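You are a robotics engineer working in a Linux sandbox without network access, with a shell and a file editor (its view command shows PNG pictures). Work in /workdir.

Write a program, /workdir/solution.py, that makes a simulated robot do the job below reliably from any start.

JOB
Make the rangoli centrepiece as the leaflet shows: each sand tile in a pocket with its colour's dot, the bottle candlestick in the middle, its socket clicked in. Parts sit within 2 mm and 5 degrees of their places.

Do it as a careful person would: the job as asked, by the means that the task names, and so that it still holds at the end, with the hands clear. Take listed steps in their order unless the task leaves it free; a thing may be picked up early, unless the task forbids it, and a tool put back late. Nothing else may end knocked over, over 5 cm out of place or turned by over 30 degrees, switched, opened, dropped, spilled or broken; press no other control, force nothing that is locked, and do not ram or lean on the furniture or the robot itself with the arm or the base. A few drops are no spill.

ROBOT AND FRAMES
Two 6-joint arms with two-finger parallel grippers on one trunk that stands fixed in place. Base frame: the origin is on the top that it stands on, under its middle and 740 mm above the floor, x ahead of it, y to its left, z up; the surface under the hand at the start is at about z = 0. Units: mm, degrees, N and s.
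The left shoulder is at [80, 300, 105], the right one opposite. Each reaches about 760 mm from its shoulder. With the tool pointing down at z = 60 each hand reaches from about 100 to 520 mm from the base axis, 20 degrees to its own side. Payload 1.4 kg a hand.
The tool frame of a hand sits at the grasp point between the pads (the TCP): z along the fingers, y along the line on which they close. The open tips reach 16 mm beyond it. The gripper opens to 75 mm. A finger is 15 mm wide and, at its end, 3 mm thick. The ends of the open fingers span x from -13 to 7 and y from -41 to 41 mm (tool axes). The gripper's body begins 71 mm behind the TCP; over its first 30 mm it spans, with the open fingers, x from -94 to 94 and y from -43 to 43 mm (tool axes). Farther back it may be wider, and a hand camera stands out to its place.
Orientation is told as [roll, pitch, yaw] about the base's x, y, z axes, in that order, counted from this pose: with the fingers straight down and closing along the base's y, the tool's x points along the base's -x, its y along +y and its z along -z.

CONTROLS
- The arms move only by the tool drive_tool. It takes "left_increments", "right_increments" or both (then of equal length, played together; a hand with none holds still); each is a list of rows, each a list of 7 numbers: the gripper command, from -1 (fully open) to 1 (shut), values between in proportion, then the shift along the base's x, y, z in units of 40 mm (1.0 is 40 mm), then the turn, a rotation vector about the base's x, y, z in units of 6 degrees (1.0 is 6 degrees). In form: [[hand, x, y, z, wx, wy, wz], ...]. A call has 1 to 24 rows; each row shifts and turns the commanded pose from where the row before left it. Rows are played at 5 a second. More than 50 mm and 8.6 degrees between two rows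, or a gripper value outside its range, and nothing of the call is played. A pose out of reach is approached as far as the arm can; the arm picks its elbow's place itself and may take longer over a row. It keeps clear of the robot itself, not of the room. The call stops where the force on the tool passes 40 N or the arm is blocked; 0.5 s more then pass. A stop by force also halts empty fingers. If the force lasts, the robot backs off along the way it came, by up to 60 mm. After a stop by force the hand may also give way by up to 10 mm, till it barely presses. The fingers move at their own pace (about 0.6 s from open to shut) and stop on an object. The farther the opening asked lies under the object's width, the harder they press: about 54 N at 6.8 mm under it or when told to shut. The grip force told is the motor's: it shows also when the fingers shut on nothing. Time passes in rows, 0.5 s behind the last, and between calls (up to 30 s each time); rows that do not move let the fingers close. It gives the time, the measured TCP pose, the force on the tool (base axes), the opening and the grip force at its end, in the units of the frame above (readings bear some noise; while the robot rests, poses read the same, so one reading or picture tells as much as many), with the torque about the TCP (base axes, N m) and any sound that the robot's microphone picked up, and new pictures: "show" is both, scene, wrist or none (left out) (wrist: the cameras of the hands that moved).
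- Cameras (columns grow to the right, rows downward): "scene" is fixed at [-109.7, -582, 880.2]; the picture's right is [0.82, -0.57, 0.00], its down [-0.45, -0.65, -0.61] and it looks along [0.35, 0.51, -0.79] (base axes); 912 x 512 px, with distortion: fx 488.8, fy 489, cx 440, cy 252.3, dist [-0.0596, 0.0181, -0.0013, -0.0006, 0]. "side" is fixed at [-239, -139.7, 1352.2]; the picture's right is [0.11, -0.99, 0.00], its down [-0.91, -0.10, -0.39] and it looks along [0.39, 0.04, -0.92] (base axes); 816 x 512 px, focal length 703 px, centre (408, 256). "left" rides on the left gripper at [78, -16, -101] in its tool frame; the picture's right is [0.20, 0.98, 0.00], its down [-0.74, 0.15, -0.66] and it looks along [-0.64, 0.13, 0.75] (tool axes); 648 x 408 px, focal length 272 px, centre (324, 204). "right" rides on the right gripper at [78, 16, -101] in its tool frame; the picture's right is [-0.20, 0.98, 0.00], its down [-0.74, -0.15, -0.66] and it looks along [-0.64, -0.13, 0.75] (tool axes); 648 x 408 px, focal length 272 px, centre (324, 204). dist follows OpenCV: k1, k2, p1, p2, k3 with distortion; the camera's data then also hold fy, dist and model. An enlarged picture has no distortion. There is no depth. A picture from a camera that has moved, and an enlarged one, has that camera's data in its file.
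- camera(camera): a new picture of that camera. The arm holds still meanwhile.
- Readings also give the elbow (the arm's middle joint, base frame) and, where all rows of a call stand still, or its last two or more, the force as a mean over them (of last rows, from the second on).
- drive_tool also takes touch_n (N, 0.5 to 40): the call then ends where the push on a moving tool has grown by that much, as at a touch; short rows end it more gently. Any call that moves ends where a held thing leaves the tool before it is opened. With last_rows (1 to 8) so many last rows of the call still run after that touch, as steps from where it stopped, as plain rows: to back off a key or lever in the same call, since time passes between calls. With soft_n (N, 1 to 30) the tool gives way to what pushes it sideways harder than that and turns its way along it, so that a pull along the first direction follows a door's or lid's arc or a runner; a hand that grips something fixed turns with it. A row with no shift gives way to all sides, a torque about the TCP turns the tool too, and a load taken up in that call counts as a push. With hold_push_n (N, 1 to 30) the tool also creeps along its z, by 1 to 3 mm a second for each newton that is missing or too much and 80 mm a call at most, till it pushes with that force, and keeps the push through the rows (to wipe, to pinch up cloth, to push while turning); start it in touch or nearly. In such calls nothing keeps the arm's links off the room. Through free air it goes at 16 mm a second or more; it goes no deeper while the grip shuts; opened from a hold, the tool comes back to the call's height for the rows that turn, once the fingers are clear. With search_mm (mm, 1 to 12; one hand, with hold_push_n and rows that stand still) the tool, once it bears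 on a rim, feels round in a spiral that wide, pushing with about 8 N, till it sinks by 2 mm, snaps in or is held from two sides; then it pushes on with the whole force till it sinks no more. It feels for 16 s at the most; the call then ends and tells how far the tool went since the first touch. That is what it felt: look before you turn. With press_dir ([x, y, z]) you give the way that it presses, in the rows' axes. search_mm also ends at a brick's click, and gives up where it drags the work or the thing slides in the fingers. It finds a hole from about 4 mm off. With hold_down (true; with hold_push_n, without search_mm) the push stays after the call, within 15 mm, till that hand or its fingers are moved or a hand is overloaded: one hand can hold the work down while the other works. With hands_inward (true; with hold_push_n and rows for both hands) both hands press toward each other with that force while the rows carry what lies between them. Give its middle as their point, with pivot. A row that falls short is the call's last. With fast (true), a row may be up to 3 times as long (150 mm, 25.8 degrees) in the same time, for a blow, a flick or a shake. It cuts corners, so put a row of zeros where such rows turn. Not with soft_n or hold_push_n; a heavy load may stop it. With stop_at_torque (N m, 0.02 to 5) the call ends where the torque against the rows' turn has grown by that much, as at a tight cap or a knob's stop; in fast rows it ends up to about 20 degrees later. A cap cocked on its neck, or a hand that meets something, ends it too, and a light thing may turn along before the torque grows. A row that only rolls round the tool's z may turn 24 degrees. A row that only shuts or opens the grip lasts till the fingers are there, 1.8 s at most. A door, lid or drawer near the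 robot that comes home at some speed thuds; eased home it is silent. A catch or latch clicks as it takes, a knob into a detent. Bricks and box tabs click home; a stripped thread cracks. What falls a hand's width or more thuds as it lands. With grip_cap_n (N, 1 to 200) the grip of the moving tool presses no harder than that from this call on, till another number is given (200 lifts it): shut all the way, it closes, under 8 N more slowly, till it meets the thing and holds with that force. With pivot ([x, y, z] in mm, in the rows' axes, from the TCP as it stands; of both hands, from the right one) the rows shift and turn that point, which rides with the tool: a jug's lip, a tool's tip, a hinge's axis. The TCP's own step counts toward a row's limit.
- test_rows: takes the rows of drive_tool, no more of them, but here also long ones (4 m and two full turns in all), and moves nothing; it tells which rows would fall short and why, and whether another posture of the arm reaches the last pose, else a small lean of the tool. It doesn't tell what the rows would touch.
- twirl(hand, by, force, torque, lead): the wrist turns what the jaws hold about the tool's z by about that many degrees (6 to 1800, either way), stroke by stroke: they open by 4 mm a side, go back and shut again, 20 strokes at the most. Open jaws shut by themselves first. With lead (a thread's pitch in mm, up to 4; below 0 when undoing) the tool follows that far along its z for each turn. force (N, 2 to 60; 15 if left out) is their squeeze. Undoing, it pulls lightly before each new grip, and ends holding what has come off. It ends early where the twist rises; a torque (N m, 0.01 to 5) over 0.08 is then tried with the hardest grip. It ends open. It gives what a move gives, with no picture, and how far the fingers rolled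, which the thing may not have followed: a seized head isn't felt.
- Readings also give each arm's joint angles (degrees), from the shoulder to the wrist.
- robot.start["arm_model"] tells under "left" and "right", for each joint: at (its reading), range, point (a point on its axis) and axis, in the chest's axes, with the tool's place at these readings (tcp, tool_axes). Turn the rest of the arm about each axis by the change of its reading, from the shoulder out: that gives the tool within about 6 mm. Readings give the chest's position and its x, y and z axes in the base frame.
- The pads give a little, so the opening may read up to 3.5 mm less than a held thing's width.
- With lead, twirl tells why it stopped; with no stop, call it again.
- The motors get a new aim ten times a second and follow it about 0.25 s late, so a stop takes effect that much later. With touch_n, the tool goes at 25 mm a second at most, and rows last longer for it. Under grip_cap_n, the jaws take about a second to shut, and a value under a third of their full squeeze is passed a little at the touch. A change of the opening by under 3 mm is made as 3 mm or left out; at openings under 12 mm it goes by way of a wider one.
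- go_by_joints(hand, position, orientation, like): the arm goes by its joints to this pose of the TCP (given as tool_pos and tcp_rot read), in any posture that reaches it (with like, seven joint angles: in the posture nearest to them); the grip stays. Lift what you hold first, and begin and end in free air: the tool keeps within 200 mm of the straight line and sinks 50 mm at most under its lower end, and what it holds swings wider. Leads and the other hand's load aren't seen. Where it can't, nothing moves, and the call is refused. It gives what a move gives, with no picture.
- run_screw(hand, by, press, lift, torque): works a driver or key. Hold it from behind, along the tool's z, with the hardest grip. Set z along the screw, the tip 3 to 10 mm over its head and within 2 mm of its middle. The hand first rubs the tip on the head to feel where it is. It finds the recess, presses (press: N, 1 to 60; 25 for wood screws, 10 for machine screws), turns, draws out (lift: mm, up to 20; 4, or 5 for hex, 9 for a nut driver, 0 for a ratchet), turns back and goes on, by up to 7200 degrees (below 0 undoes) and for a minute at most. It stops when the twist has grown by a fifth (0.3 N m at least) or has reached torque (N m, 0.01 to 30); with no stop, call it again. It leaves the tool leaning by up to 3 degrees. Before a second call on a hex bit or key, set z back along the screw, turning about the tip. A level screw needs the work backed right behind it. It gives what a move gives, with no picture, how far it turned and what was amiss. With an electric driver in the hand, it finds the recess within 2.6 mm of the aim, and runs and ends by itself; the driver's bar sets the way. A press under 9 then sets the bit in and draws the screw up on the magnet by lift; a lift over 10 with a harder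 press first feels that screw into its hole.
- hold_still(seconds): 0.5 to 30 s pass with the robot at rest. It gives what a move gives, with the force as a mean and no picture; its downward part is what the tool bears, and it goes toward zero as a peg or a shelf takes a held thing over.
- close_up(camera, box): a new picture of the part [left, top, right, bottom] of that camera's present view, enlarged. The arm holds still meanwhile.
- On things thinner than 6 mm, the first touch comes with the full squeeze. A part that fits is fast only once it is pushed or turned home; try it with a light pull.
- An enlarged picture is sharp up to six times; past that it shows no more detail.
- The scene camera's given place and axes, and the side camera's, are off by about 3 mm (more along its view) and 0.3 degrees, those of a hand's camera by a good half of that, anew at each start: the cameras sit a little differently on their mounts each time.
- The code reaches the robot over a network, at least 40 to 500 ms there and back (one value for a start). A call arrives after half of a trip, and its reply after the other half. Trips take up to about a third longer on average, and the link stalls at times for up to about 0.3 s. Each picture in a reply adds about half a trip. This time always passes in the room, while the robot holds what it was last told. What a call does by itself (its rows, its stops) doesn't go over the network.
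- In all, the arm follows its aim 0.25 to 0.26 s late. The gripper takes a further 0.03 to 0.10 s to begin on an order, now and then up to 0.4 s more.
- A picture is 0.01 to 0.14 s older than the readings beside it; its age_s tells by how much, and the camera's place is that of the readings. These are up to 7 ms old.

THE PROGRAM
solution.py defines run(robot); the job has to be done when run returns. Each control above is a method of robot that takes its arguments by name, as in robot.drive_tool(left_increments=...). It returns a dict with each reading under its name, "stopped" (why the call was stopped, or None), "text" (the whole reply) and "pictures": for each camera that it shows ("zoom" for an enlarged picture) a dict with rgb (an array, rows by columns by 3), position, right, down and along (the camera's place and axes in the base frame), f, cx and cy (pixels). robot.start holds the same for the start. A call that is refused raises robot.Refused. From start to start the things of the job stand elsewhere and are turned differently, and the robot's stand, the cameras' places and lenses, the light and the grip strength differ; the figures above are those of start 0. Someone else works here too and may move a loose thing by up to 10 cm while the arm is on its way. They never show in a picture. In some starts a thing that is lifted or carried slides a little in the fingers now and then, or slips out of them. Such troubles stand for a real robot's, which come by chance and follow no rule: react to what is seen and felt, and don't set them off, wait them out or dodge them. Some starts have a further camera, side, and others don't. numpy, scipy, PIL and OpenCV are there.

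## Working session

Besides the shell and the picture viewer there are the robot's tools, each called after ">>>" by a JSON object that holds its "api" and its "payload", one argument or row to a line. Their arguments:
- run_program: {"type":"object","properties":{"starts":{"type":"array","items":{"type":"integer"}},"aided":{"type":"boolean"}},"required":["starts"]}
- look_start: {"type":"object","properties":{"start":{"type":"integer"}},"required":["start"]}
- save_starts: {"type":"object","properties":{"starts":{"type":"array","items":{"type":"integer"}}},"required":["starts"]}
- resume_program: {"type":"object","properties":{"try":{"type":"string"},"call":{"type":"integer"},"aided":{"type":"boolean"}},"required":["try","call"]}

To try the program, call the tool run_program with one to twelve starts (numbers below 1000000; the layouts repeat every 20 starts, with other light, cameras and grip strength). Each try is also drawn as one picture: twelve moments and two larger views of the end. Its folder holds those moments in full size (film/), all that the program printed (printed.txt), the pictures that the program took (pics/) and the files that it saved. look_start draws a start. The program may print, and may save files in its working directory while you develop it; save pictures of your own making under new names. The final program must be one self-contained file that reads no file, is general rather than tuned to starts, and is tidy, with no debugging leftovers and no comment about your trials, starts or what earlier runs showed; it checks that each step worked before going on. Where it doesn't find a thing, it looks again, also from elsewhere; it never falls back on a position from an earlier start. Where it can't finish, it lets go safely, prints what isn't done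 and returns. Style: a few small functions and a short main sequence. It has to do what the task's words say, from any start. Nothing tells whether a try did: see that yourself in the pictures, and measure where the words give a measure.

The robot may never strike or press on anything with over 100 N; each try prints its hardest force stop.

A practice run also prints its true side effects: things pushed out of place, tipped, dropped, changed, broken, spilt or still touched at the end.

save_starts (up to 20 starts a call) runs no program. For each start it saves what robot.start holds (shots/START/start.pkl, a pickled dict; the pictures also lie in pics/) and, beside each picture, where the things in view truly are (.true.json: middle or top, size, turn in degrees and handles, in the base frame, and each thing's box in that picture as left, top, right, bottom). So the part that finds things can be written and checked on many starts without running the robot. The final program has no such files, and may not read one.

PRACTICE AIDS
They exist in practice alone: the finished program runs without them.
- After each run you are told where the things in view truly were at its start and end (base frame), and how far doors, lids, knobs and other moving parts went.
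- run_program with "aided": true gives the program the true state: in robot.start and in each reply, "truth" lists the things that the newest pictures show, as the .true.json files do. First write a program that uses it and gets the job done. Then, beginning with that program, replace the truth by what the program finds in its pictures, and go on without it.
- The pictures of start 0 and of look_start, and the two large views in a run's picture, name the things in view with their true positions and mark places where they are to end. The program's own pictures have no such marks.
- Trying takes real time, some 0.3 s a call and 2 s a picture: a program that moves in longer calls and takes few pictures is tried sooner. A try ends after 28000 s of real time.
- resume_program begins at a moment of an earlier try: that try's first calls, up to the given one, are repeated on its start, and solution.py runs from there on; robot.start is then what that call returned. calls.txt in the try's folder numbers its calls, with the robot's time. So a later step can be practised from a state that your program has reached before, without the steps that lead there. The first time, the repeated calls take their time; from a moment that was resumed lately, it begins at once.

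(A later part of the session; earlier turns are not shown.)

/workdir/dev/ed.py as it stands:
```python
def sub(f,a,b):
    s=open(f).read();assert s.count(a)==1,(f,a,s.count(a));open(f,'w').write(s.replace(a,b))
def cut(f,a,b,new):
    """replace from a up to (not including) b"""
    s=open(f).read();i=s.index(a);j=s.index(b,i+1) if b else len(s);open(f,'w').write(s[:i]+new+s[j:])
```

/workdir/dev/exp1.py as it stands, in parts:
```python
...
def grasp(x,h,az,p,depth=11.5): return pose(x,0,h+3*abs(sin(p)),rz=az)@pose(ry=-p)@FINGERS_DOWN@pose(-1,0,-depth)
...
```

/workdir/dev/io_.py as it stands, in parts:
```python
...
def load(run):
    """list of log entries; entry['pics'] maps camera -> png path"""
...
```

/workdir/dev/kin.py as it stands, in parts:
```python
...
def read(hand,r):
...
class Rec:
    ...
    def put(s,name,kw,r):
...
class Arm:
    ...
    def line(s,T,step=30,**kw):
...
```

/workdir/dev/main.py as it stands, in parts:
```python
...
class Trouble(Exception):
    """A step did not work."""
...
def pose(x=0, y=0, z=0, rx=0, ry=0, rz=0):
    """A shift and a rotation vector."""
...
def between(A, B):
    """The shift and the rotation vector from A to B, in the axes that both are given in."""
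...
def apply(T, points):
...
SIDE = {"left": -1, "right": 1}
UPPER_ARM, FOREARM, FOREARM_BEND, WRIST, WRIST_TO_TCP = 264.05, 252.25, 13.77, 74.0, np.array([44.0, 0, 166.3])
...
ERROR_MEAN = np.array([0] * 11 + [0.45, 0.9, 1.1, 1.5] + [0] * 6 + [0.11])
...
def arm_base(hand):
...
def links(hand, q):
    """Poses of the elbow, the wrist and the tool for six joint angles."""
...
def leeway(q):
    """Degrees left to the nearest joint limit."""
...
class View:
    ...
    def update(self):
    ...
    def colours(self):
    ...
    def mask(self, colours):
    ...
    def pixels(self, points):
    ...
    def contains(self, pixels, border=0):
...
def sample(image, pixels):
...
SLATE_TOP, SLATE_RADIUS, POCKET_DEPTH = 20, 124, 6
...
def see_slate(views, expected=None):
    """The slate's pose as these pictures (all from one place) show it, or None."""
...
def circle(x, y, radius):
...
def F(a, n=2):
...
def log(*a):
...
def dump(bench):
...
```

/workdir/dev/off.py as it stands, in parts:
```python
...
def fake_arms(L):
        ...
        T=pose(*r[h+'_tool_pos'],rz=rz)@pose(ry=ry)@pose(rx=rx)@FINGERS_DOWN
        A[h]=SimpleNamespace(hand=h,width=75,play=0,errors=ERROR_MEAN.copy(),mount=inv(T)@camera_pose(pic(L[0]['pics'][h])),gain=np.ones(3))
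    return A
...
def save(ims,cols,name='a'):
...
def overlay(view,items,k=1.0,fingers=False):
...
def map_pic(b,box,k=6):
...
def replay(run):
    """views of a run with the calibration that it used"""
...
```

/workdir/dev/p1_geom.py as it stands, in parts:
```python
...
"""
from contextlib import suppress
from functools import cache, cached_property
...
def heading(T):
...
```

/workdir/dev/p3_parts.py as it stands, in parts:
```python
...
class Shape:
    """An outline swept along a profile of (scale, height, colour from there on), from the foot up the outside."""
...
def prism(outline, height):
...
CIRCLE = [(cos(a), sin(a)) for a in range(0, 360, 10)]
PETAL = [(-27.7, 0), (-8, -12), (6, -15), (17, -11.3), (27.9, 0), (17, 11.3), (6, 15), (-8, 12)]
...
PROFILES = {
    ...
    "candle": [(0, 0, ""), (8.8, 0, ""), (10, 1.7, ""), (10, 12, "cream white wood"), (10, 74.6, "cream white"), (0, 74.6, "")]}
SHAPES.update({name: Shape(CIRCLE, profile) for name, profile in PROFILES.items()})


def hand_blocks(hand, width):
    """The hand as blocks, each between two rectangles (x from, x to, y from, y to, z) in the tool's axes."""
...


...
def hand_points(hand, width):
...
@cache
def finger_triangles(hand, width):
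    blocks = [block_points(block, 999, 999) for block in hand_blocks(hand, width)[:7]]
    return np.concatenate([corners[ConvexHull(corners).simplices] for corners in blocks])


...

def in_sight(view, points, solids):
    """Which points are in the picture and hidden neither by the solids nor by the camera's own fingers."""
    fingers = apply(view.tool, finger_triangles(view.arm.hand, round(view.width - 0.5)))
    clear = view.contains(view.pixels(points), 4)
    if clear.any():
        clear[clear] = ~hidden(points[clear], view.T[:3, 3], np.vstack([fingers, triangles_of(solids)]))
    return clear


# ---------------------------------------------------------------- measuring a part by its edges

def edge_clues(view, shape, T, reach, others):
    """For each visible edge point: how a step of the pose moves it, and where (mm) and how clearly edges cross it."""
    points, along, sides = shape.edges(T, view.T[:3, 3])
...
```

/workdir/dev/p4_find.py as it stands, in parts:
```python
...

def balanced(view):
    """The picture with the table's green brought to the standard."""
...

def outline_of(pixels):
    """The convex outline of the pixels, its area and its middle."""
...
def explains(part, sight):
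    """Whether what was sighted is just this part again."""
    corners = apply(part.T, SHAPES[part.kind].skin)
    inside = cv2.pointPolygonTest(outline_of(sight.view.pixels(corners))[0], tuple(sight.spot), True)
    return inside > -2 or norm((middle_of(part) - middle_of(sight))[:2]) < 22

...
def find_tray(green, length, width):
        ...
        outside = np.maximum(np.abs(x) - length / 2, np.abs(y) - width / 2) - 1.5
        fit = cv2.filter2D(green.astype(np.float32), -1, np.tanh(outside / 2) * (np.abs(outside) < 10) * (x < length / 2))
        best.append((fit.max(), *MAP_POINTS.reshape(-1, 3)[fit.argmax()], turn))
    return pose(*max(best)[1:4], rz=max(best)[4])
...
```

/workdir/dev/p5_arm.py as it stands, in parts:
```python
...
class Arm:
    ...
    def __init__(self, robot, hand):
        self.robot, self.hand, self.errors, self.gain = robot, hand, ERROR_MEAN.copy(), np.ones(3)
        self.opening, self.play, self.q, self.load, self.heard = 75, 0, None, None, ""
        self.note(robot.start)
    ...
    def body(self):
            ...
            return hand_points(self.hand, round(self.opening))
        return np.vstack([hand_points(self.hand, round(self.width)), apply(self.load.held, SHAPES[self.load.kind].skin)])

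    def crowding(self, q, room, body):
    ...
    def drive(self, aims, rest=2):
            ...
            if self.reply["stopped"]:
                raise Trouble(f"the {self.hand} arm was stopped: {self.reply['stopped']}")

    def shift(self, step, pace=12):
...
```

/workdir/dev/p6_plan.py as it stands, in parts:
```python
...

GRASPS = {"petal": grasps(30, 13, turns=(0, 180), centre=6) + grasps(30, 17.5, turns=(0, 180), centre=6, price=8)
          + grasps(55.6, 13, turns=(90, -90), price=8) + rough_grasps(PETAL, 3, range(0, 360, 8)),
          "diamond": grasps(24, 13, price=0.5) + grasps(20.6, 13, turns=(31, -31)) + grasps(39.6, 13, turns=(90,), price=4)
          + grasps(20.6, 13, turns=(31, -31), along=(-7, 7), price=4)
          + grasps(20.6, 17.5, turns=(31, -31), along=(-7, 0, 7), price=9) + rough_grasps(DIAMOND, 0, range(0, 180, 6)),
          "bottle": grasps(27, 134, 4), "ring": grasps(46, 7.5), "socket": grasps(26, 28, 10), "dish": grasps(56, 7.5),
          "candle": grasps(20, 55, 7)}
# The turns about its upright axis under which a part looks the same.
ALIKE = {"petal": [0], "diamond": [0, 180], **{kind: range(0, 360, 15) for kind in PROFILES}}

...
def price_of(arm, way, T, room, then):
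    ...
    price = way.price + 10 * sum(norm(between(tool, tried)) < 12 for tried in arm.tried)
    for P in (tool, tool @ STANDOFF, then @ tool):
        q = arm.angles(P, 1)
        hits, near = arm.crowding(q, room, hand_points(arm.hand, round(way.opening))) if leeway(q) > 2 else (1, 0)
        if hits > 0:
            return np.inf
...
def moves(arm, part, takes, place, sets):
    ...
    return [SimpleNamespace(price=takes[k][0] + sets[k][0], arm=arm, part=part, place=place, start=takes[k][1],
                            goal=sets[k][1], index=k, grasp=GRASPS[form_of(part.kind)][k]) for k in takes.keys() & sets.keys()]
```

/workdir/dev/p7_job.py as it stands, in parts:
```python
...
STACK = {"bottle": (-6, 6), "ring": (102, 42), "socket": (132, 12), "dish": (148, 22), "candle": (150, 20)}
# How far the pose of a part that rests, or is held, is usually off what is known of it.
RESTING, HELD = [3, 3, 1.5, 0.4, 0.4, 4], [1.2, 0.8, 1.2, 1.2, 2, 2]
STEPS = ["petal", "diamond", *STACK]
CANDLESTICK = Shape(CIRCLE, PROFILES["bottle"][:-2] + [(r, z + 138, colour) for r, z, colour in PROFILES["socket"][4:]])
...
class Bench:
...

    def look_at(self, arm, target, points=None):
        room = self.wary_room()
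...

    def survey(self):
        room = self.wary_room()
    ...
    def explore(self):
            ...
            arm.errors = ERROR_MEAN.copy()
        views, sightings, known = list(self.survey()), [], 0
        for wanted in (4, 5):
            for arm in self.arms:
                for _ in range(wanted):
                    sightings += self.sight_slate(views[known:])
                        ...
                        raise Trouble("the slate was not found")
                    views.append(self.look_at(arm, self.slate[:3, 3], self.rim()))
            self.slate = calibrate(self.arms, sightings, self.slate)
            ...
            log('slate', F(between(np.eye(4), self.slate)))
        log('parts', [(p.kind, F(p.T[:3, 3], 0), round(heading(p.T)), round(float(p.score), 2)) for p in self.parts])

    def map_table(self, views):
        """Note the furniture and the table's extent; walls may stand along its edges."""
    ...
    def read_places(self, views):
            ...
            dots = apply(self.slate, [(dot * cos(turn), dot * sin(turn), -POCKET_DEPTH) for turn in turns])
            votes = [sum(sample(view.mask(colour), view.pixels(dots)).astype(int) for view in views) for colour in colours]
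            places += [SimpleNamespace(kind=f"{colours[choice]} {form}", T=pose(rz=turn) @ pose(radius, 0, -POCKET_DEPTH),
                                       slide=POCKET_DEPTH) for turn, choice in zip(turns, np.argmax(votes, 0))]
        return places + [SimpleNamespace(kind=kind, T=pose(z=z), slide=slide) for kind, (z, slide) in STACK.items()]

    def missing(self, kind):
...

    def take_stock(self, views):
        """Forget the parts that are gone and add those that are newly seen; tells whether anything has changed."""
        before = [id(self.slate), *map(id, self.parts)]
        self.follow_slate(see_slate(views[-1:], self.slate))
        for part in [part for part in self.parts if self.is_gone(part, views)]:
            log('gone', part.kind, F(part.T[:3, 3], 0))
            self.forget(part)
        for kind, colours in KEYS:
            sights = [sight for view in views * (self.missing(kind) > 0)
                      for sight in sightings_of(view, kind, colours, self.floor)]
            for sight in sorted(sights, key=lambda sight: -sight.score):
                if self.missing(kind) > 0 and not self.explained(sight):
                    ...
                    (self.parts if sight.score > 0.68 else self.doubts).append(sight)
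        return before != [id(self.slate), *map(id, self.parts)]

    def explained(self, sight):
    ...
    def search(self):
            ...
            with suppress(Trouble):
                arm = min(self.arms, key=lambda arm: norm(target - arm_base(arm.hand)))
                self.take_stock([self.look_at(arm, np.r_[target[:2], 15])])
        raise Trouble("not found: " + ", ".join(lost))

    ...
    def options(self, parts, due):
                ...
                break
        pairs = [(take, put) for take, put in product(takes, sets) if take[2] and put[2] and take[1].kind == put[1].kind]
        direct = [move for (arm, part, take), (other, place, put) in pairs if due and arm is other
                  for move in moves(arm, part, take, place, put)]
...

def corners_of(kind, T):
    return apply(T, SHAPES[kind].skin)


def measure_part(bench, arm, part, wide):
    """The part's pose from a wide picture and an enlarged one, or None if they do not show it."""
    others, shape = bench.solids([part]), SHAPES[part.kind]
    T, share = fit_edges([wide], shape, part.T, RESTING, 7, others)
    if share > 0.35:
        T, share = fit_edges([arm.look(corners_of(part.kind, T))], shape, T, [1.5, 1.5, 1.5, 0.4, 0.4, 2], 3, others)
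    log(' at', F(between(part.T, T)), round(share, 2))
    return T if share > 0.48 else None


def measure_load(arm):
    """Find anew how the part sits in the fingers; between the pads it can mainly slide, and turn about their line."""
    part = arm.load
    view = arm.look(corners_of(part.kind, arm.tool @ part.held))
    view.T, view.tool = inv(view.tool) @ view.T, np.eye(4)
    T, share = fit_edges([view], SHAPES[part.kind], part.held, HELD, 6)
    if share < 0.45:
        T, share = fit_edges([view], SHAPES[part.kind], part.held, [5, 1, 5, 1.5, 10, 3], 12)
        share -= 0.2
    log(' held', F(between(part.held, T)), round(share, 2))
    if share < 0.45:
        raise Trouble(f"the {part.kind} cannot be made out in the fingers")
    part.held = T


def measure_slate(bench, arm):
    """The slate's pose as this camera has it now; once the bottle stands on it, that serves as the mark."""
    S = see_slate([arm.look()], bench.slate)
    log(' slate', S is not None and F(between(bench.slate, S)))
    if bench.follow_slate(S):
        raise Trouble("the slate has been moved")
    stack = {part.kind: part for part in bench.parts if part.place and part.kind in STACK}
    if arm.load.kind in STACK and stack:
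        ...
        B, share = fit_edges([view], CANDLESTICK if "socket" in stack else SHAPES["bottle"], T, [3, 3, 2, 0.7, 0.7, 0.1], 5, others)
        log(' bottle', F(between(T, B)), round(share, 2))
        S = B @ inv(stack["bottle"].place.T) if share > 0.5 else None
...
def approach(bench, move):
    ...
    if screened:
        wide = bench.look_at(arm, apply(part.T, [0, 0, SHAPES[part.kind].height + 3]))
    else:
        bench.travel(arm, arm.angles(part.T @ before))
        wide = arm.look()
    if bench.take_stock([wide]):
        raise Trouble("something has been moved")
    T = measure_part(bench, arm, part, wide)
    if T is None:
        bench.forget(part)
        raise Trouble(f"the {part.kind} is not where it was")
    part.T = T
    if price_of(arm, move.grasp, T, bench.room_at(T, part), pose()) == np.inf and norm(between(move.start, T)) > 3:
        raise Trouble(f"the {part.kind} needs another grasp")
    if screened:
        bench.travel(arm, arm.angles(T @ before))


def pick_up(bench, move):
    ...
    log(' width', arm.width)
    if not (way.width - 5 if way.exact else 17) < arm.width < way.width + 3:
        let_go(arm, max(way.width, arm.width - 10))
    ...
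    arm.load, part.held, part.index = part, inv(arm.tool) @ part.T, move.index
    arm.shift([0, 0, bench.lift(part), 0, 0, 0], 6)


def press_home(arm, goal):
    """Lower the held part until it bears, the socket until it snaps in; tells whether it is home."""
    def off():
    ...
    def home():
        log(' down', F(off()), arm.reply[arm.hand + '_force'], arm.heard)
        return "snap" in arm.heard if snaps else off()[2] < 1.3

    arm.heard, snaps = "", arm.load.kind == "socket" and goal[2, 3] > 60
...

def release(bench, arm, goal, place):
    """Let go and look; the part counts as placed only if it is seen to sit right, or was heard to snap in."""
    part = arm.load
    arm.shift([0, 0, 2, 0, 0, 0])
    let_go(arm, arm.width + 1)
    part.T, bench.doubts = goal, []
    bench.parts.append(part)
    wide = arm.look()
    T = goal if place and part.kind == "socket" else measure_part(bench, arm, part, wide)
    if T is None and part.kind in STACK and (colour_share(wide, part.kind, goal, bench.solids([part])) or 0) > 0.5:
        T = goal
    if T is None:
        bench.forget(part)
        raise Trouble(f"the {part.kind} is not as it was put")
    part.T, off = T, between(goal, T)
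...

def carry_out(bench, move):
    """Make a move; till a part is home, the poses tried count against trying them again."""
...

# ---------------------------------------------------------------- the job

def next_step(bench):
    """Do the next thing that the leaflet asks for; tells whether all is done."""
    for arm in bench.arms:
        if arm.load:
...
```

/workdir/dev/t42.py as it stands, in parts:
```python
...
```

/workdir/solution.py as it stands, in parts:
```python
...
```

View /workdir/v/a.png

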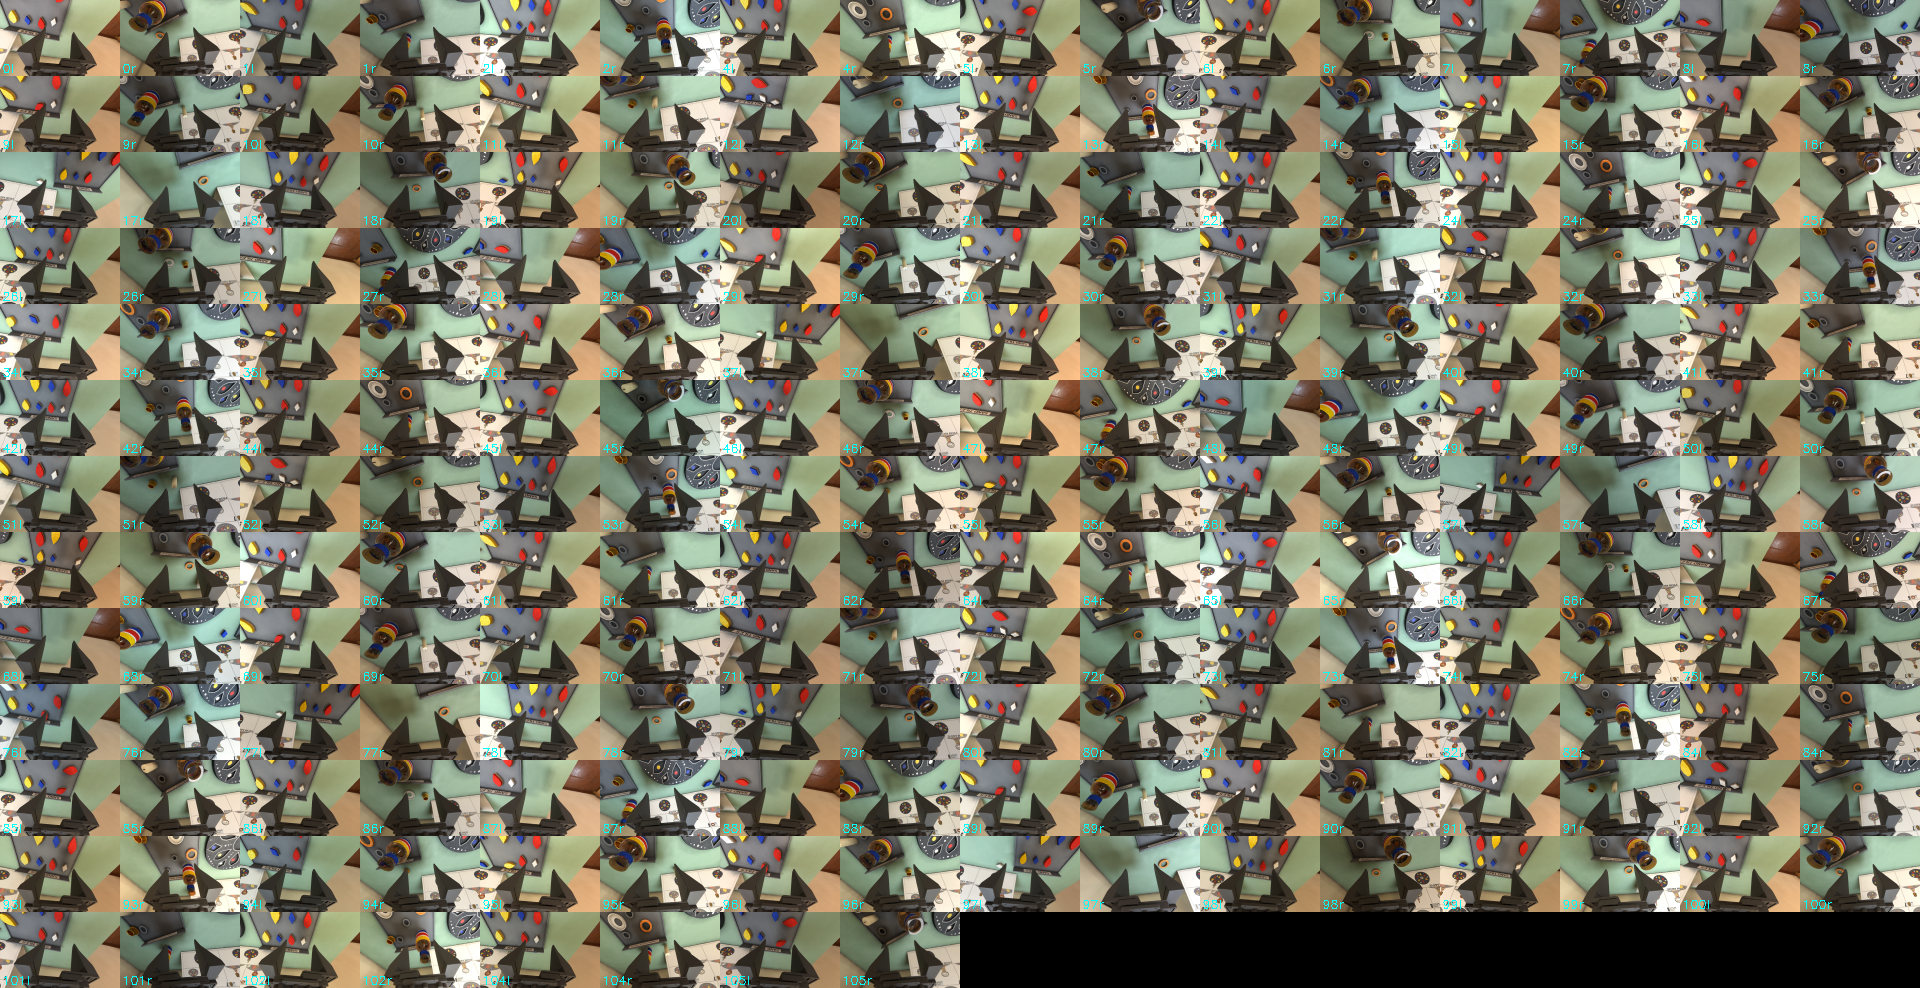

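```bash
cd /workdir/dev; mkdir -p old019 && cp p[0-9]_*.py old019/; python - <<'E'
from ed import *
# colour cast
cut('p4_find.py','def balanced(view):','def outline_of','''def colour_cast(views):
    """The gains that undo a camera's colour cast, from what is bright in the middle of the table."""
    rgb = np.vstack([sample(view.rgb, view.pixels(MAP_POINTS[120:325:3, 150:650:3])).reshape(-1, 3) for view in views])
    bright = rgb.max(1)
    return TABLE_GREEN / np.median(rgb[bright > 0.7 * np.percentile(bright[bright > 0], 90)], axis=0)


def balanced(view):
    """The picture with the table's green brought to the standard."""
    rgb = cv2.GaussianBlur(view.rgb.astype(np.float32), (0, 0), 0.7)
    green, warm, bright = tints(rgb * view.arm.cast)
    table = (green > 0.15) & (warm < 0.35) & (warm < green) & (bright > 95)
    if table.sum() > 1000:
        view.arm.gain = TABLE_GREEN / np.median(rgb[table], axis=0)
    return rgb * view.arm.gain


''')
sub('p5_arm.py','''self.robot, self.hand, self.errors, self.gain = robot, hand, ERROR_MEAN.copy(), np.ones(3)
''','''self.robot, self.hand, self.errors = robot, hand, ERROR_MEAN.copy()
        self.cast = self.gain = np.ones(3)
''')
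sub('p7_job.py','''        views, sightings, known = list(self.survey()), [], 0
''','''        views, sightings, known = list(self.survey()), [], 0
        for arm in self.arms:
            arm.cast = arm.gain = colour_cast([view for view in views if view.arm is arm])
''')
# own upper arm hides
cut('p3_parts.py','def in_sight(','# ----','''def in_sight(view, points, solids):
    """Which points are in the picture, and hidden neither by the solids nor by the camera's own hand and upper arm."""
    elbow, _, tool = links(view.arm.hand, view.q)
    upper_arm = view.tool @ inv(tool) @ elbow @ pose(ry=FOREARM_BEND - view.q[2]) @ pose(z=-UPPER_ARM - 50)
    screens = [apply(view.tool, finger_triangles(view.arm.hand, round(view.width - 0.5))),
               triangles_of([(UPPER_ARM_SHAPE, upper_arm), *solids])]
    clear = view.contains(view.pixels(points), 4)
    if clear.any():
        clear[clear] = ~hidden(points[clear], view.T[:3, 3], np.vstack(screens))
    return clear


''')
sub('p3_parts.py','''SHAPES.update({name: Shape(CIRCLE, profile) for name, profile in PROFILES.items()})
''','''SHAPES.update({name: Shape(CIRCLE, profile) for name, profile in PROFILES.items()})
UPPER_ARM_SHAPE = prism(np.array(CIRCLE[::6]) * 50, UPPER_ARM + 50)
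''')
# closing sweep
sub('p3_parts.py','''@cache
def finger_triangles''','''@cache
def grasp_points(hand, opening, width):
    """Points of the open hand, and of its fingertips once they have closed."""
    closed = hand_points(hand, width)
    return np.vstack([hand_points(hand, opening), closed[closed[:, 2] > 4]])


@cache
def finger_triangles''')
sub('p6_plan.py','''    for P in (tool, tool @ STANDOFF, then @ tool):
        q = arm.angles(P, 1)
        hits, near = arm.crowding(q, room, hand_points(arm.hand, round(way.opening))) if leeway(q) > 2 else (1, 0)
''','''    body = grasp_points(arm.hand, round(way.opening), round(way.width))
    for P in (tool, tool @ STANDOFF, then @ tool):
        q = arm.angles(P, 1)
        hits, near = arm.crowding(q, room, body) if leeway(q) > 2 else (1, 0)
''')
sub('p6_plan.py','''          "bottle": grasps(27, 134, 4), "ring": grasps(46, 7.5), "socket": grasps(26, 28, 10), "dish": grasps(56, 7.5),
          "candle": grasps(20, 55, 7)}''','''          "ring": grasps(46, 7.5) + grasps(46, 11.5, price=9), "dish": grasps(56, 7.5) + grasps(56, 11.5, price=9),
          "bottle": grasps(27, 134, 4), "socket": grasps(26, 28, 10), "candle": grasps(20, 55, 7)}''')
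sub('p7_job.py','< arm.width < way.width + 3:','< arm.width < way.width + (1 if way.exact else 3):')
# slips and slides
sub('p5_arm.py','''                raise Trouble(f"the {self.hand} arm was stopped: {self.reply['stopped']}")
''','''                raise Trouble(f"the {self.hand} arm was stopped: {self.reply['stopped']}")
''')
cut('p7_job.py','def measure_load(arm):','def measure_slate','''def measure_load(arm):
    """Find anew how the part sits in the fingers; between the pads it can slide down, and turn about their line."""
    part, shape = arm.load, SHAPES[arm.load.kind]
    view = arm.look(corners_of(part.kind, arm.tool @ part.held))
    view.T, view.tool = inv(view.tool) @ view.T, np.eye(4)
    T, share = fit_edges([view], shape, part.held, HELD, 6)
    for slide in np.arange(0, min(shape.height / 2, 25), 4) if share < 0.6 else ():
        slid = fit_edges([view], shape, part.held @ pose(z=-slide), SLID, 10)[0]
        slid, found = fit_edges([view], shape, slid, HELD, 3)
        T, share = (slid, found - 0.15) if found - 0.15 > share else (T, share)
    log(' held', F(between(part.held, T)), round(share, 2))
    if share < 0.45:
        raise Trouble(f"the {part.kind} cannot be made out in the fingers")
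    part.held = T


''')
sub('p7_job.py','''# How far the pose of a part that rests, or is held, is usually off what is known of it.
RESTING, HELD = [3, 3, 1.5, 0.4, 0.4, 4], [1.2, 0.8, 1.2, 1.2, 2, 2]
''','''# How far a part's pose may be off what is known of it: when it rests, was set in, is held, or has slid in the hold.
RESTING, SET_IN = [3, 3, 1.5, 0.4, 0.4, 4], [1.5, 1.5, 2, 3, 3, 2]
HELD, SLID = [1.2, 0.8, 1.2, 1.2, 2, 2], [5, 1, 4, 1.5, 6, 3]
''')
sub('p7_job.py','''    arm.shift([0, 0, bench.lift(part), 0, 0, 0], 6)
''','''    arm.shift([0, 0, bench.lift(part), 0, 0, 0], 6)
    if part.kind in STACK:
        measure_load(arm)
        arm.shift([0, 0, max(0, part.T[2, 3] + bench.lift(part) - (arm.tool @ part.held)[2, 3]), 0, 0, 0], 6)
''')
sub('p7_job.py','''        return "snap" in arm.heard if snaps else off()[2] < 1.3
''','''        flex = arm.reply[arm.hand + "_force"][2] / 7
        return "snap" in arm.heard if snaps else off()[2] + max(flex, 1.9) < 3.2
''')
# seat check
cut('p7_job.py','def release(','def carry_out','''def release(bench, arm, goal, place):
    """Let go and look how the part stands."""
    part = arm.load
    arm.shift([0, 0, 2, 0, 0, 0])
    let_go(arm, arm.width + 1)
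    part.T, bench.doubts = goal, []
    bench.parts.append(part)
    if place:
        check_seat(bench, arm, part, place)
    else:
        measure_part(bench, arm, part, arm.look())


''')
cut('p7_job.py','def measure_part(','def measure_load','''def measure_part(bench, arm, part, wide):
    """Find the part's pose anew from a wide picture and an enlarged one; strike it off if they do not show it."""
    others, shape = bench.solids([part]), SHAPES[part.kind]
    T, share = fit_edges([wide], shape, part.T, RESTING, 7, others)
    if share > 0.35:
        T, share = fit_edges([arm.look(corners_of(part.kind, T))], shape, T, [1.5, 1.5, 1.5, 0.4, 0.4, 2], 3, others)
    log(' at', F(between(part.T, T)), round(share, 2))
    if share < 0.48:
        bench.forget(part)
        raise Trouble(f"the {part.kind} is not where it was")
    part.T = T


def check_seat(bench, arm, part, place):
    """Count the part as placed if it is seen to sit right; the slate in the same picture serves as the mark."""
    wide, others = arm.look(), bench.solids([part])
    S = see_slate([wide], bench.slate)
    goal = (bench.slate if S is None else S) @ place.T
    T, share = fit_edges([arm.look(corners_of(part.kind, goal))], SHAPES[part.kind], goal, SET_IN, 5, others)
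    log(' seat', F(between(goal, T)), round(share, 2), S is not None)
    if share < 0.55 and part.kind in STACK and (colour_share(wide, part.kind, goal, others) or 0) > 0.5:
        T = goal
    elif share < 0.55:
        bench.forget(part)
        raise Trouble(f"the {part.kind} is not seen in its place")
    part.T, rise = T, (corners_of(part.kind, T) - corners_of(part.kind, goal))[:, 2]
    if np.abs(rise).max() > 3.5 or norm((T - goal)[:2, 3]) > 4:
        raise Trouble(f"the {part.kind} does not sit right")
    part.place, part.T = place, bench.slate @ place.T


''')
sub('p7_job.py','''    T = measure_part(bench, arm, part, wide)
    if T is None:
        bench.forget(part)
        raise Trouble(f"the {part.kind} is not where it was")
    part.T = T
    if price_of(arm, move.grasp, T, bench.room_at(T, part), pose()) == np.inf and norm(between(move.start, T)) > 3:
        raise Trouble(f"the {part.kind} needs another grasp")
    if screened:
        bench.travel(arm, arm.angles(T @ before))
''','''    measure_part(bench, arm, part, wide)
    barred = price_of(arm, move.grasp, part.T, bench.room_at(part.T, part), pose()) == np.inf
    if barred and norm(between(move.start, part.T)) > 3:
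        raise Trouble(f"the {part.kind} needs another grasp")
    if screened:
        bench.travel(arm, arm.angles(part.T @ before))
''')
cut('p7_job.py','    def take_stock(self, views):','        for kind, colours in KEYS:','''    def take_stock(self, views):
        """Forget the parts that are gone and add those that are newly seen; tells whether anything has changed."""
        before = self.stock()
        self.follow_slate(see_slate(views[-1:], self.slate))
        for part in [part for part in self.parts if self.is_gone(part, views)]:
            log('gone', part.kind, F(part.T[:3, 3], 0))
            if part.place:
                part.place = None
            else:
                self.forget(part)
''')
sub('p7_job.py','''        return before != [id(self.slate), *map(id, self.parts)]
''','''        return before != self.stock()

    def stock(self):
        return [id(self.slate)] + [(id(part), id(part.place)) for part in self.parts]
''')
cut('p7_job.py','def next_step(bench):',None,'''def look_again(bench):
    """Check from another side each part that lies at an open place of its kind."""
    for part, place in product(bench.parts, bench.open_places()):
        if part.place is None and part.kind == place.kind and norm((part.T - bench.slate @ place.T)[:2, 3]) < 8:
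            with suppress(Trouble):
                check_seat(bench, bench.aim_at(middle_of(part)), part, place)


def next_step(bench):
    """Do the next thing that the leaflet asks for; tells whether all is done."""
    for arm in bench.arms:
        if arm.load:
            free_hand(bench, arm)
    bench.search()
    look_again(bench)
    for step in STEPS:
        if places := [place for place in bench.open_places() if place.kind.endswith(step)]:
            bench.search()
            carry_out(bench, bench.plan(places))
            return False
    bench.take_stock([bench.aim_at(point).look(bench.rim()) for point in bench.rim(20, 80)[::12]])
    return not bench.open_places()


def run(robot):
    arms, bench, done = [Arm(robot, hand) for hand in SIDE], None, False
    for arm in arms:
        arm.swing([np.r_[arm.q[0], -15, arm.q[2:]], arm.rest])
    troubles = 0
    for _ in range(MOST_STEPS):
        try:
            bench = bench or Bench(arms).explore()
            dump(bench)
            done = next_step(bench)
        except Exception as trouble:
            log('TROUBLE', trouble, '' if isinstance(trouble, Trouble) else __import__('traceback').format_exc())
            print("Trouble:", trouble)
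            troubles += 1
        if done or troubles > MOST_TROUBLES:
            break
    if not done:
        print("Not done:", ", ".join(place.kind for place in bench.open_places()) if bench else "all of it")
    for arm in arms if bench else ():
        with suppress(Trouble):
            if arm.load:
                free_hand(bench, arm)
            bench.travel(arm, arm.rest)
''')
sub('p7_job.py','''# ---------------------------------------------------------------- the job
''','''# ---------------------------------------------------------------- the job

MOST_STEPS, MOST_TROUBLES = 70, 25

''')
cut('p7_job.py','    def look_at(self','    def survey','''    def aim_at(self, target, arm=None):
        """Bring an arm, by default the nearer one, to where its camera sees the target; gives the arm."""
        arm, room = arm or min(self.arms, key=lambda arm: norm(target - arm_base(arm.hand))), self.wary_room()
        self.travel(arm, viewpoint(arm, target, room), room)
        return arm

''')
sub('p7_job.py','views.append(self.look_at(arm, self.slate[:3, 3], self.rim()))','views.append(self.aim_at(self.slate[:3, 3], arm).look(self.rim()))')
sub('p7_job.py','''                arm = min(self.arms, key=lambda arm: norm(target - arm_base(arm.hand)))
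                self.take_stock([self.look_at(arm, np.r_[target[:2], 15])])
''','''                self.take_stock([self.aim_at(np.r_[target[:2], 15]).look()])
''')
sub('p7_job.py','wide = bench.look_at(arm, apply(part.T, [0, 0, SHAPES[part.kind].height + 3]))','bench.aim_at(apply(part.T, [0, 0, SHAPES[part.kind].height + 3]), arm)')
sub('p7_job.py','''        bench.travel(arm, arm.angles(part.T @ before))
        wide = arm.look()
''','''        bench.travel(arm, arm.angles(part.T @ before))
    wide = arm.look()
''')
sub('p7_job.py','''round(float(p.score), 2)) for p in self.parts])
''','''round(float(p.score), 2)) for p in self.parts])
        return self
''')
sub('off.py','gain=np.ones(3))','gain=np.ones(3),cast=np.ones(3))')
E
python -c "import off"; grep -n "look_at" p[0-9]*.py
```

```text
(no output)
```

```bash
cd /workdir/dev; python - <<'E'
from ed import *
cut('p7_job.py','    troubles = 0\n','    if not done:','''    for _ in range(MOST_STEPS):
        try:
            bench = bench or Bench(arms).explore()
            dump(bench)
            done = next_step(bench)
        except Exception as trouble:
            log('TROUBLE', trouble, '' if isinstance(trouble, Trouble) else __import__('traceback').format_exc())
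            print("Trouble:", trouble)
            troubles[str(trouble)] += 1
        if done or max(troubles.values(), default=0) > MOST_REPEATS:
            break
''')
sub('p7_job.py','arms, bench, done = [Arm(robot, hand) for hand in SIDE], None, False','arms, bench, done, troubles = [Arm(robot, hand) for hand in SIDE], None, False, Counter()')
sub('p7_job.py','MOST_STEPS, MOST_TROUBLES = 70, 25','MOST_STEPS, MOST_REPEATS = 70, 6')
sub('p1_geom.py','from contextlib','from collections import Counter\nfrom contextlib')
E
cat > t56.py <<'E'
from off import *
from t42 import bench_at
import time,copy
# a
run='019_start21';L,V,b0=replay(run);b=bench_at(run,429);arm=b.arms[1];held=arm.load.held.copy();ims=[]
for n in (429,432,437,442,447):
    arm.load.held=held.copy();v=copy.copy(V[n]);arm.look=lambda p:v;t=time.time()
    try: measure_load(arm)
    except Trouble as e: print(e)
    print(F(between(held,arm.load.held)),time.time()-t);ims.append(overlay(v,[(SHAPES['bottle'],arm.load.held)]))
# b
run='019_start30';L,V,b0=replay(run);b=bench_at(run,438)
for a in b.arms: a.tried=[]
m=b.plan([p for p in b.open_places() if p.kind=='ring']);print(m.index,m.price,heading(m.start@m.grasp.T),m.place and 1)
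im=map_pic(b,(180,320,-400,-260),6);P=apply(m.start@m.grasp.T,grasp_points('right',60,46));P=P[P[:,2]<20]
for p in P: cv2.circle(im,(int((-260-p[1])*3),int((320-p[0])*3)),1,(255,255,255),-1)
ims.append(im)
b=bench_at(run,492);v=V[495];print([colour_share(v,p.kind,p.T,b.solids([p])) for p in b.parts if p.place])
# c
run='019_start22';L,V,b=replay(run);V=[v for n,v in V.items() if n<=93]
for h in SIDE:
    vs=[v for v in V if v.arm.hand==h];vs[0].arm.cast=vs[0].arm.gain=colour_cast(vs[:10])
b.map_table(V);b.take_stock(V);print(b.arms[0].walls,[(p.kind,F(p.T[:3,3],0),round(float(p.score),2)) for p in b.parts])
ims.append(map_pic(b,(-100,740,-780,780),.8))
save(ims,4)
E
python t56.py
```

```text
 held [7.24, -0.74, 15.55, 0.22, 0.3, 0.3] 0.67
[7.24, -0.74, 15.55, 0.22, 0.3, 0.3] 1.9102582931518555
 held [7.37, -0.75, 16.52, 0.19, 0.54, 0.32] 0.66
[7.37, -0.75, 16.52, 0.19, 0.54, 0.32] 1.7589669227600098
 held [16.54, -0.39, 12.67, 0.02, 4.5, 0.32] 0.64
[16.54, -0.39, 12.67, 0.02, 4.5, 0.32] 1.6122782230377197
 held [-7.92, -0.99, 17.65, 0.21, -5.28, 0.12] 0.71
[-7.92, -0.99, 17.65, 0.21, -5.28, 0.12] 1.8673651218414307
 held [-11.08, -0.73, 17.93, -0.18, -6.64, -0.88] 0.68
[-11.08, -0.73, 17.93, -0.18, -6.64, -0.88] 1.9399135112762451
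0 8.028714675751132 134.95019896478053 1
[None, None, None, np.float64(1.0), None, None, None, None, None, None, None, np.float64(0.30145854557993734), None, None]
(np.float32(758.0), np.float32(-670.0), 650) [('bottle', [431, -281, 6], 0.95), ('dish', [312, -396, 6], 0.89), ('ring', [331, -272, 6], 0.98), ('yellow petal', [267, 151, 6], 0.99), ('yellow petal', [452, 151, 6], 0.99), ('yellow petal', [359, 210, 6], 0.99), ('red petal', [359, 326, 6], 0.99), ('red petal', [449, 269, 6], 0.99), ('red petal', [267, 268, 6], 0.99), ('white diamond', [452, 326, 6], 0.84), ('white diamond', [203, 181, 0], 0.97), ('white diamond', [266, 325, 6], 0.71), ('blue diamond', [197, 68, 0], 0.99), ('blue diamond', [450, 210, 6], 0.98), ('blue diamond', [357, 267, 6], 0.98), ('candle', [299, -340, 6], 0.98), ('socket', [418, -429, 6], 0.86)]
```

View /workdir/v/a.png

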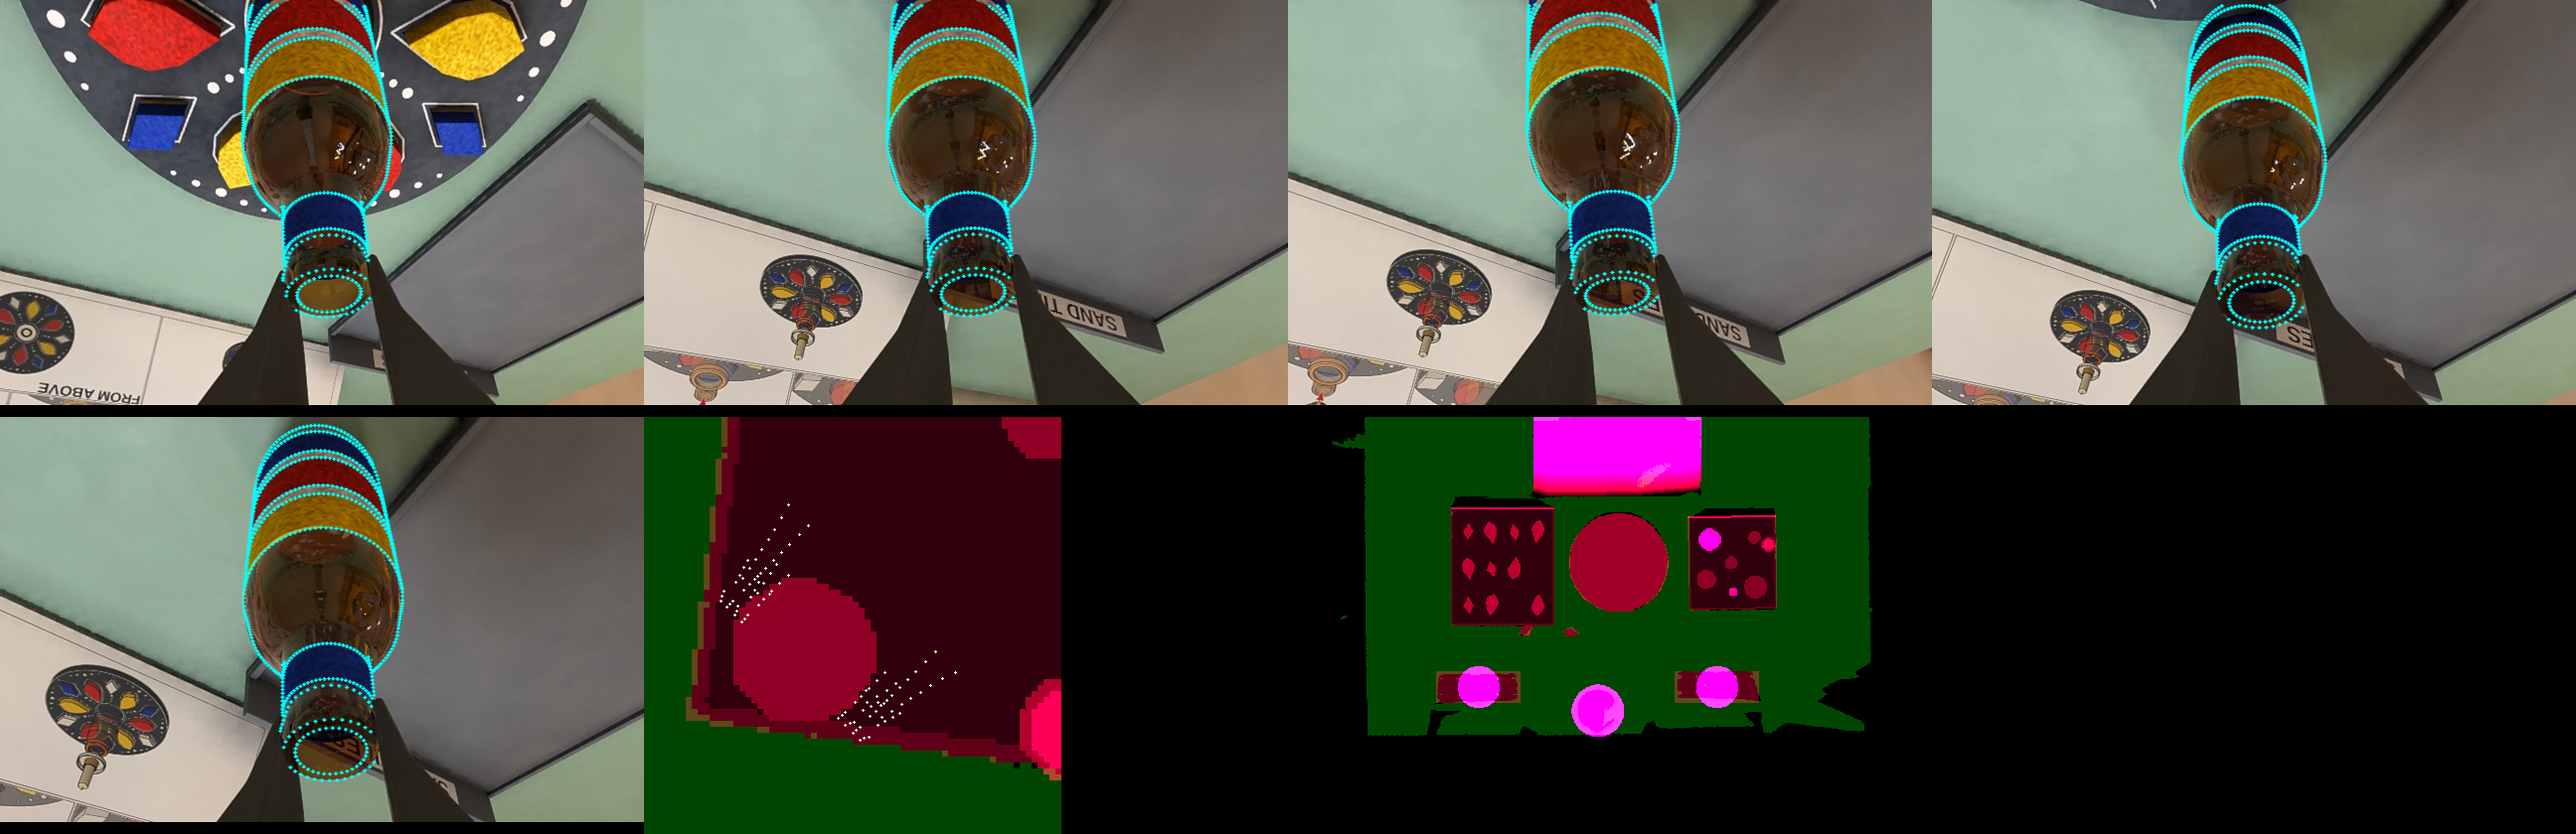

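```bash
cd /workdir/dev; cp ../solution.py wrapper.py; cat > build.py <<'E'
import glob,re,sys
src=''.join(open(f).read().rstrip('\n')+'\n' for f in sorted(glob.glob('/workdir/dev/p[1-7]_*.py')))
lines=[l for l in src.split('\n') if not re.match(r'\s*(log|dump)\(',l)]
src=re.sub(r'\n{4,}','\n\n\n','\n'.join(lines))
compile(src,'solution.py','exec')
assert not re.search(r'[^.\w](log|dump|F)\(',src)
open('/workdir/dev/final.py','w').write(src)
for n,l in enumerate(src.split('\n'),1):
    if len(l)>120: print(n,len(l),l.strip()[:70])
print(src.count('\n'),'lines')
E
python build.py; python -m pyflakes final.py 2>&1 | head; python -m pycodestyle --max-line-length=120 final.py 2>&1 | head -3
```

```text
351 125 SHAPES = {kind: Shape(outline, [(0, 0, ""), (0.9, 0, "foot"), (1, 1.5,
352 128 (1, 18, kind.replace("white", "white shade")), (0, 18, "")]) for kind,
355 135 (26.9, 58, "band"), (26.9, 64, "yellow brass"), (26.9, 86, "brass oran
361 123 (13, 16, "brass"), (13, 36.8, "brass"), (11.7, 38, "brass"), (10.4, 36
364 128 "candle": [(0, 0, ""), (8.8, 0, ""), (10, 1.7, ""), (10, 12, "cream wh
660 122 fit = cv2.filter2D(green.astype(np.float32), -1, np.tanh(outside / 2) 
746 121 return np.vstack([hand_points(self.hand, round(self.width)), apply(sel
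883 123 "diamond": grasps(24, 13, price=0.5) + grasps(20.6, 13, turns=(31, -31
923 127 goal=sets[k][1], index=k, grasp=GRASPS[form_of(part.kind)][k]) for k i
1049 123 votes = [sum(sample(view.mask(colour), view.pixels(dots)).astype(int) 
1050 122 places += [SimpleNamespace(kind=f"{colours[choice]} {form}", T=pose(rz
1163 121 pairs = [(take, put) for take, put in product(takes, sets) if take[2] 
1245 123 others = bench.solids([stack["bottle"], stack.get("socket")]) + [(SHAP
1246 132 B, share = fit_edges([view], CANDLESTICK if "socket" in stack else SHA
1432 lines
python3.13: No module named pyflakes
python3.13: No module named pycodestyle
```

```bash
cd /workdir/dev; python - <<'E'
from ed import *
cut('p3_parts.py','SHAPES = {kind: Shape(outline','UPPER_ARM_SHAPE','''TILE_FACES = {kind: kind.split()[0].replace("white", "white shade") for kind in TILES}
PROFILES = {
    "bottle": [(0, 0, ""), (23, 0, ""), (26.3, 4, "glass"), (26.9, 12, "blue"), (26.9, 30, "band"), (26.9, 36, "red"),
               (26.9, 58, "band"), (26.9, 64, "yellow brass"), (26.9, 86, "brass orange"), (24, 99, "brass orange"),
               (19.7, 105.5, ""), (14.3, 110.5, ""), (12.8, 115, "glass"), (13.2, 122, "blue"), (13, 136, "glass"),
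               (12.1, 137.5, ""), (13.5, 144, ""), (12.6, 150, ""), (9.5, 150, ""), (9.5, 125, "")],
    "ring": [(16.6, 0, ""), (21, 0, ""), (23.2, 1.5, "orange"), (23.2, 10.3, "wood"), (21.4, 12.1, "orange"),
             (16.9, 12.1, "wood"), (15.5, 10.7, ""), (15.5, 0.8, ""), (16.6, 0, ""), (21, 0, "")],
    "socket": [(0, 0, ""), (7.5, 0, ""), (8.7, 3, ""), (8.7, 12, ""), (17, 12, "brass"), (17, 16, "brass"),
               (13, 16, "brass"), (13, 36.8, "brass"), (11.7, 38, "brass"), (10.4, 36.8, ""), (10.4, 18, ""),
               (0, 18, "")],
    "dish": [(15, 0, ""), (25.5, 0, ""), (28, 2, ""), (28, 11, "white"), (26.3, 11, "white"), (26.3, 3, "white"),
             (13.4, 3, ""), (13.4, 1, ""), (15, 0, ""), (25.5, 0, "")],
    "candle": [(0, 0, ""), (8.8, 0, ""), (10, 1.7, ""), (10, 12, "cream white wood"), (10, 74.6, "cream white"),
               (0, 74.6, "")]}
SHAPES = {kind: Shape(TILES[kind], [(0, 0, ""), (0.9, 0, "foot"), (1, 1.5, "wood"), (1, 9, face), (1, 18, face),
                                    (0, 18, "")]) for kind, face in TILE_FACES.items()}
SHAPES.update({kind: Shape(CIRCLE, profile) for kind, profile in PROFILES.items()})
''')
sub('p4_find.py','''        fit = cv2.filter2D(green.astype(np.float32), -1, np.tanh(outside / 2) * (np.abs(outside) < 10) * (x < length / 2))
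''','''        pattern = np.tanh(outside / 2) * (np.abs(outside) < 10) * (x < length / 2)
        fit = cv2.filter2D(green.astype(np.float32), -1, pattern)
''')
sub('p5_arm.py','''        return np.vstack([hand_points(self.hand, round(self.width)), apply(self.load.held, SHAPES[self.load.kind].skin)])
''','''        return np.vstack([hand_points(self.hand, round(self.width)), corners_of(self.load.kind, self.load.held)])
''')
sub('p7_job.py','''def corners_of(kind, T):
    return apply(T, SHAPES[kind].skin)


''','')
sub('p3_parts.py','''def hand_blocks(''','''def corners_of(kind, T):
    return apply(T, SHAPES[kind].skin)


def hand_blocks(''')
sub('p4_find.py','''    corners = apply(part.T, SHAPES[part.kind].skin)
    inside = cv2.pointPolygonTest(outline_of(sight.view.pixels(corners))[0], tuple(sight.spot), True)
''','''    outline = outline_of(sight.view.pixels(corners_of(part.kind, part.T)))[0]
    inside = cv2.pointPolygonTest(outline, tuple(sight.spot), True)
''')
cut('p6_plan.py','GRASPS = {','# The turns about','''GRASPS = {
    "petal": grasps(30, 13, turns=(0, 180), centre=6) + grasps(30, 17.5, turns=(0, 180), centre=6, price=8)
    + grasps(55.6, 13, turns=(90, -90), price=8) + rough_grasps(PETAL, 3, range(0, 360, 8)),
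    "diamond": grasps(24, 13, price=0.5) + grasps(20.6, 13, turns=(31, -31)) + grasps(39.6, 13, turns=(90,), price=4)
    + grasps(20.6, 13, turns=(31, -31), along=(-7, 7), price=4)
    + grasps(20.6, 17.5, turns=(31, -31), along=(-7, 0, 7), price=9) + rough_grasps(DIAMOND, 0, range(0, 180, 6)),
    "ring": grasps(46, 7.5) + grasps(46, 11.5, price=9), "dish": grasps(56, 7.5) + grasps(56, 11.5, price=9),
    "bottle": grasps(27, 134, 4), "socket": grasps(26, 28, 10), "candle": grasps(20, 55, 7)}
''')
sub('p6_plan.py','''                            goal=sets[k][1], index=k, grasp=GRASPS[form_of(part.kind)][k]) for k in takes.keys() & sets.keys()]''','''                            goal=sets[k][1], index=k, grasp=GRASPS[form_of(part.kind)][k])
            for k in takes.keys() & sets.keys()]''')
cut('p7_job.py','            votes = [sum(sample','        return places +','''            votes = [sum(sample(view.mask(colour), view.pixels(dots)).astype(int) for view in views)
                     for colour in colours]
            places += [SimpleNamespace(kind=f"{colours[k]} {form}", T=pose(rz=turn) @ pose(radius, 0, -POCKET_DEPTH),
                                       slide=POCKET_DEPTH) for turn, k in zip(turns, np.argmax(votes, 0))]
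''')
sub('p7_job.py','''        pairs = [(take, put) for take, put in product(takes, sets) if take[2] and put[2] and take[1].kind == put[1].kind]
''','''        pairs = [(take, put) for take, put in product(takes, sets)
                 if take[2] and put[2] and take[1].kind == put[1].kind]
''')
cut('p7_job.py','        others = bench.solids([stack["bottle"]',"        log(' bottle'",'''        others = bench.solids([stack["bottle"], stack.get("socket")])
        others.append((SHAPES[arm.load.kind], arm.tool @ arm.load.held))
        shape = CANDLESTICK if "socket" in stack else SHAPES["bottle"]
        B, share = fit_edges([view], shape, T, [3, 3, 2, 0.7, 0.7, 0.1], 5, others)
''')
E
python build.py; python -c "import off"; cp final.py ../solution.py; grep -n "import" ../solution.py
```

```text
1442 lines
7:from collections import Counter
8:from contextlib import suppress
9:from functools import cache, cached_property
10:from itertools import product
11:from types import SimpleNamespace
13:import cv2
14:import numpy as np
15:from numpy.linalg import inv, norm
16:from scipy.optimize import least_squares
17:from scipy.spatial import ConvexHull, cKDTree
```

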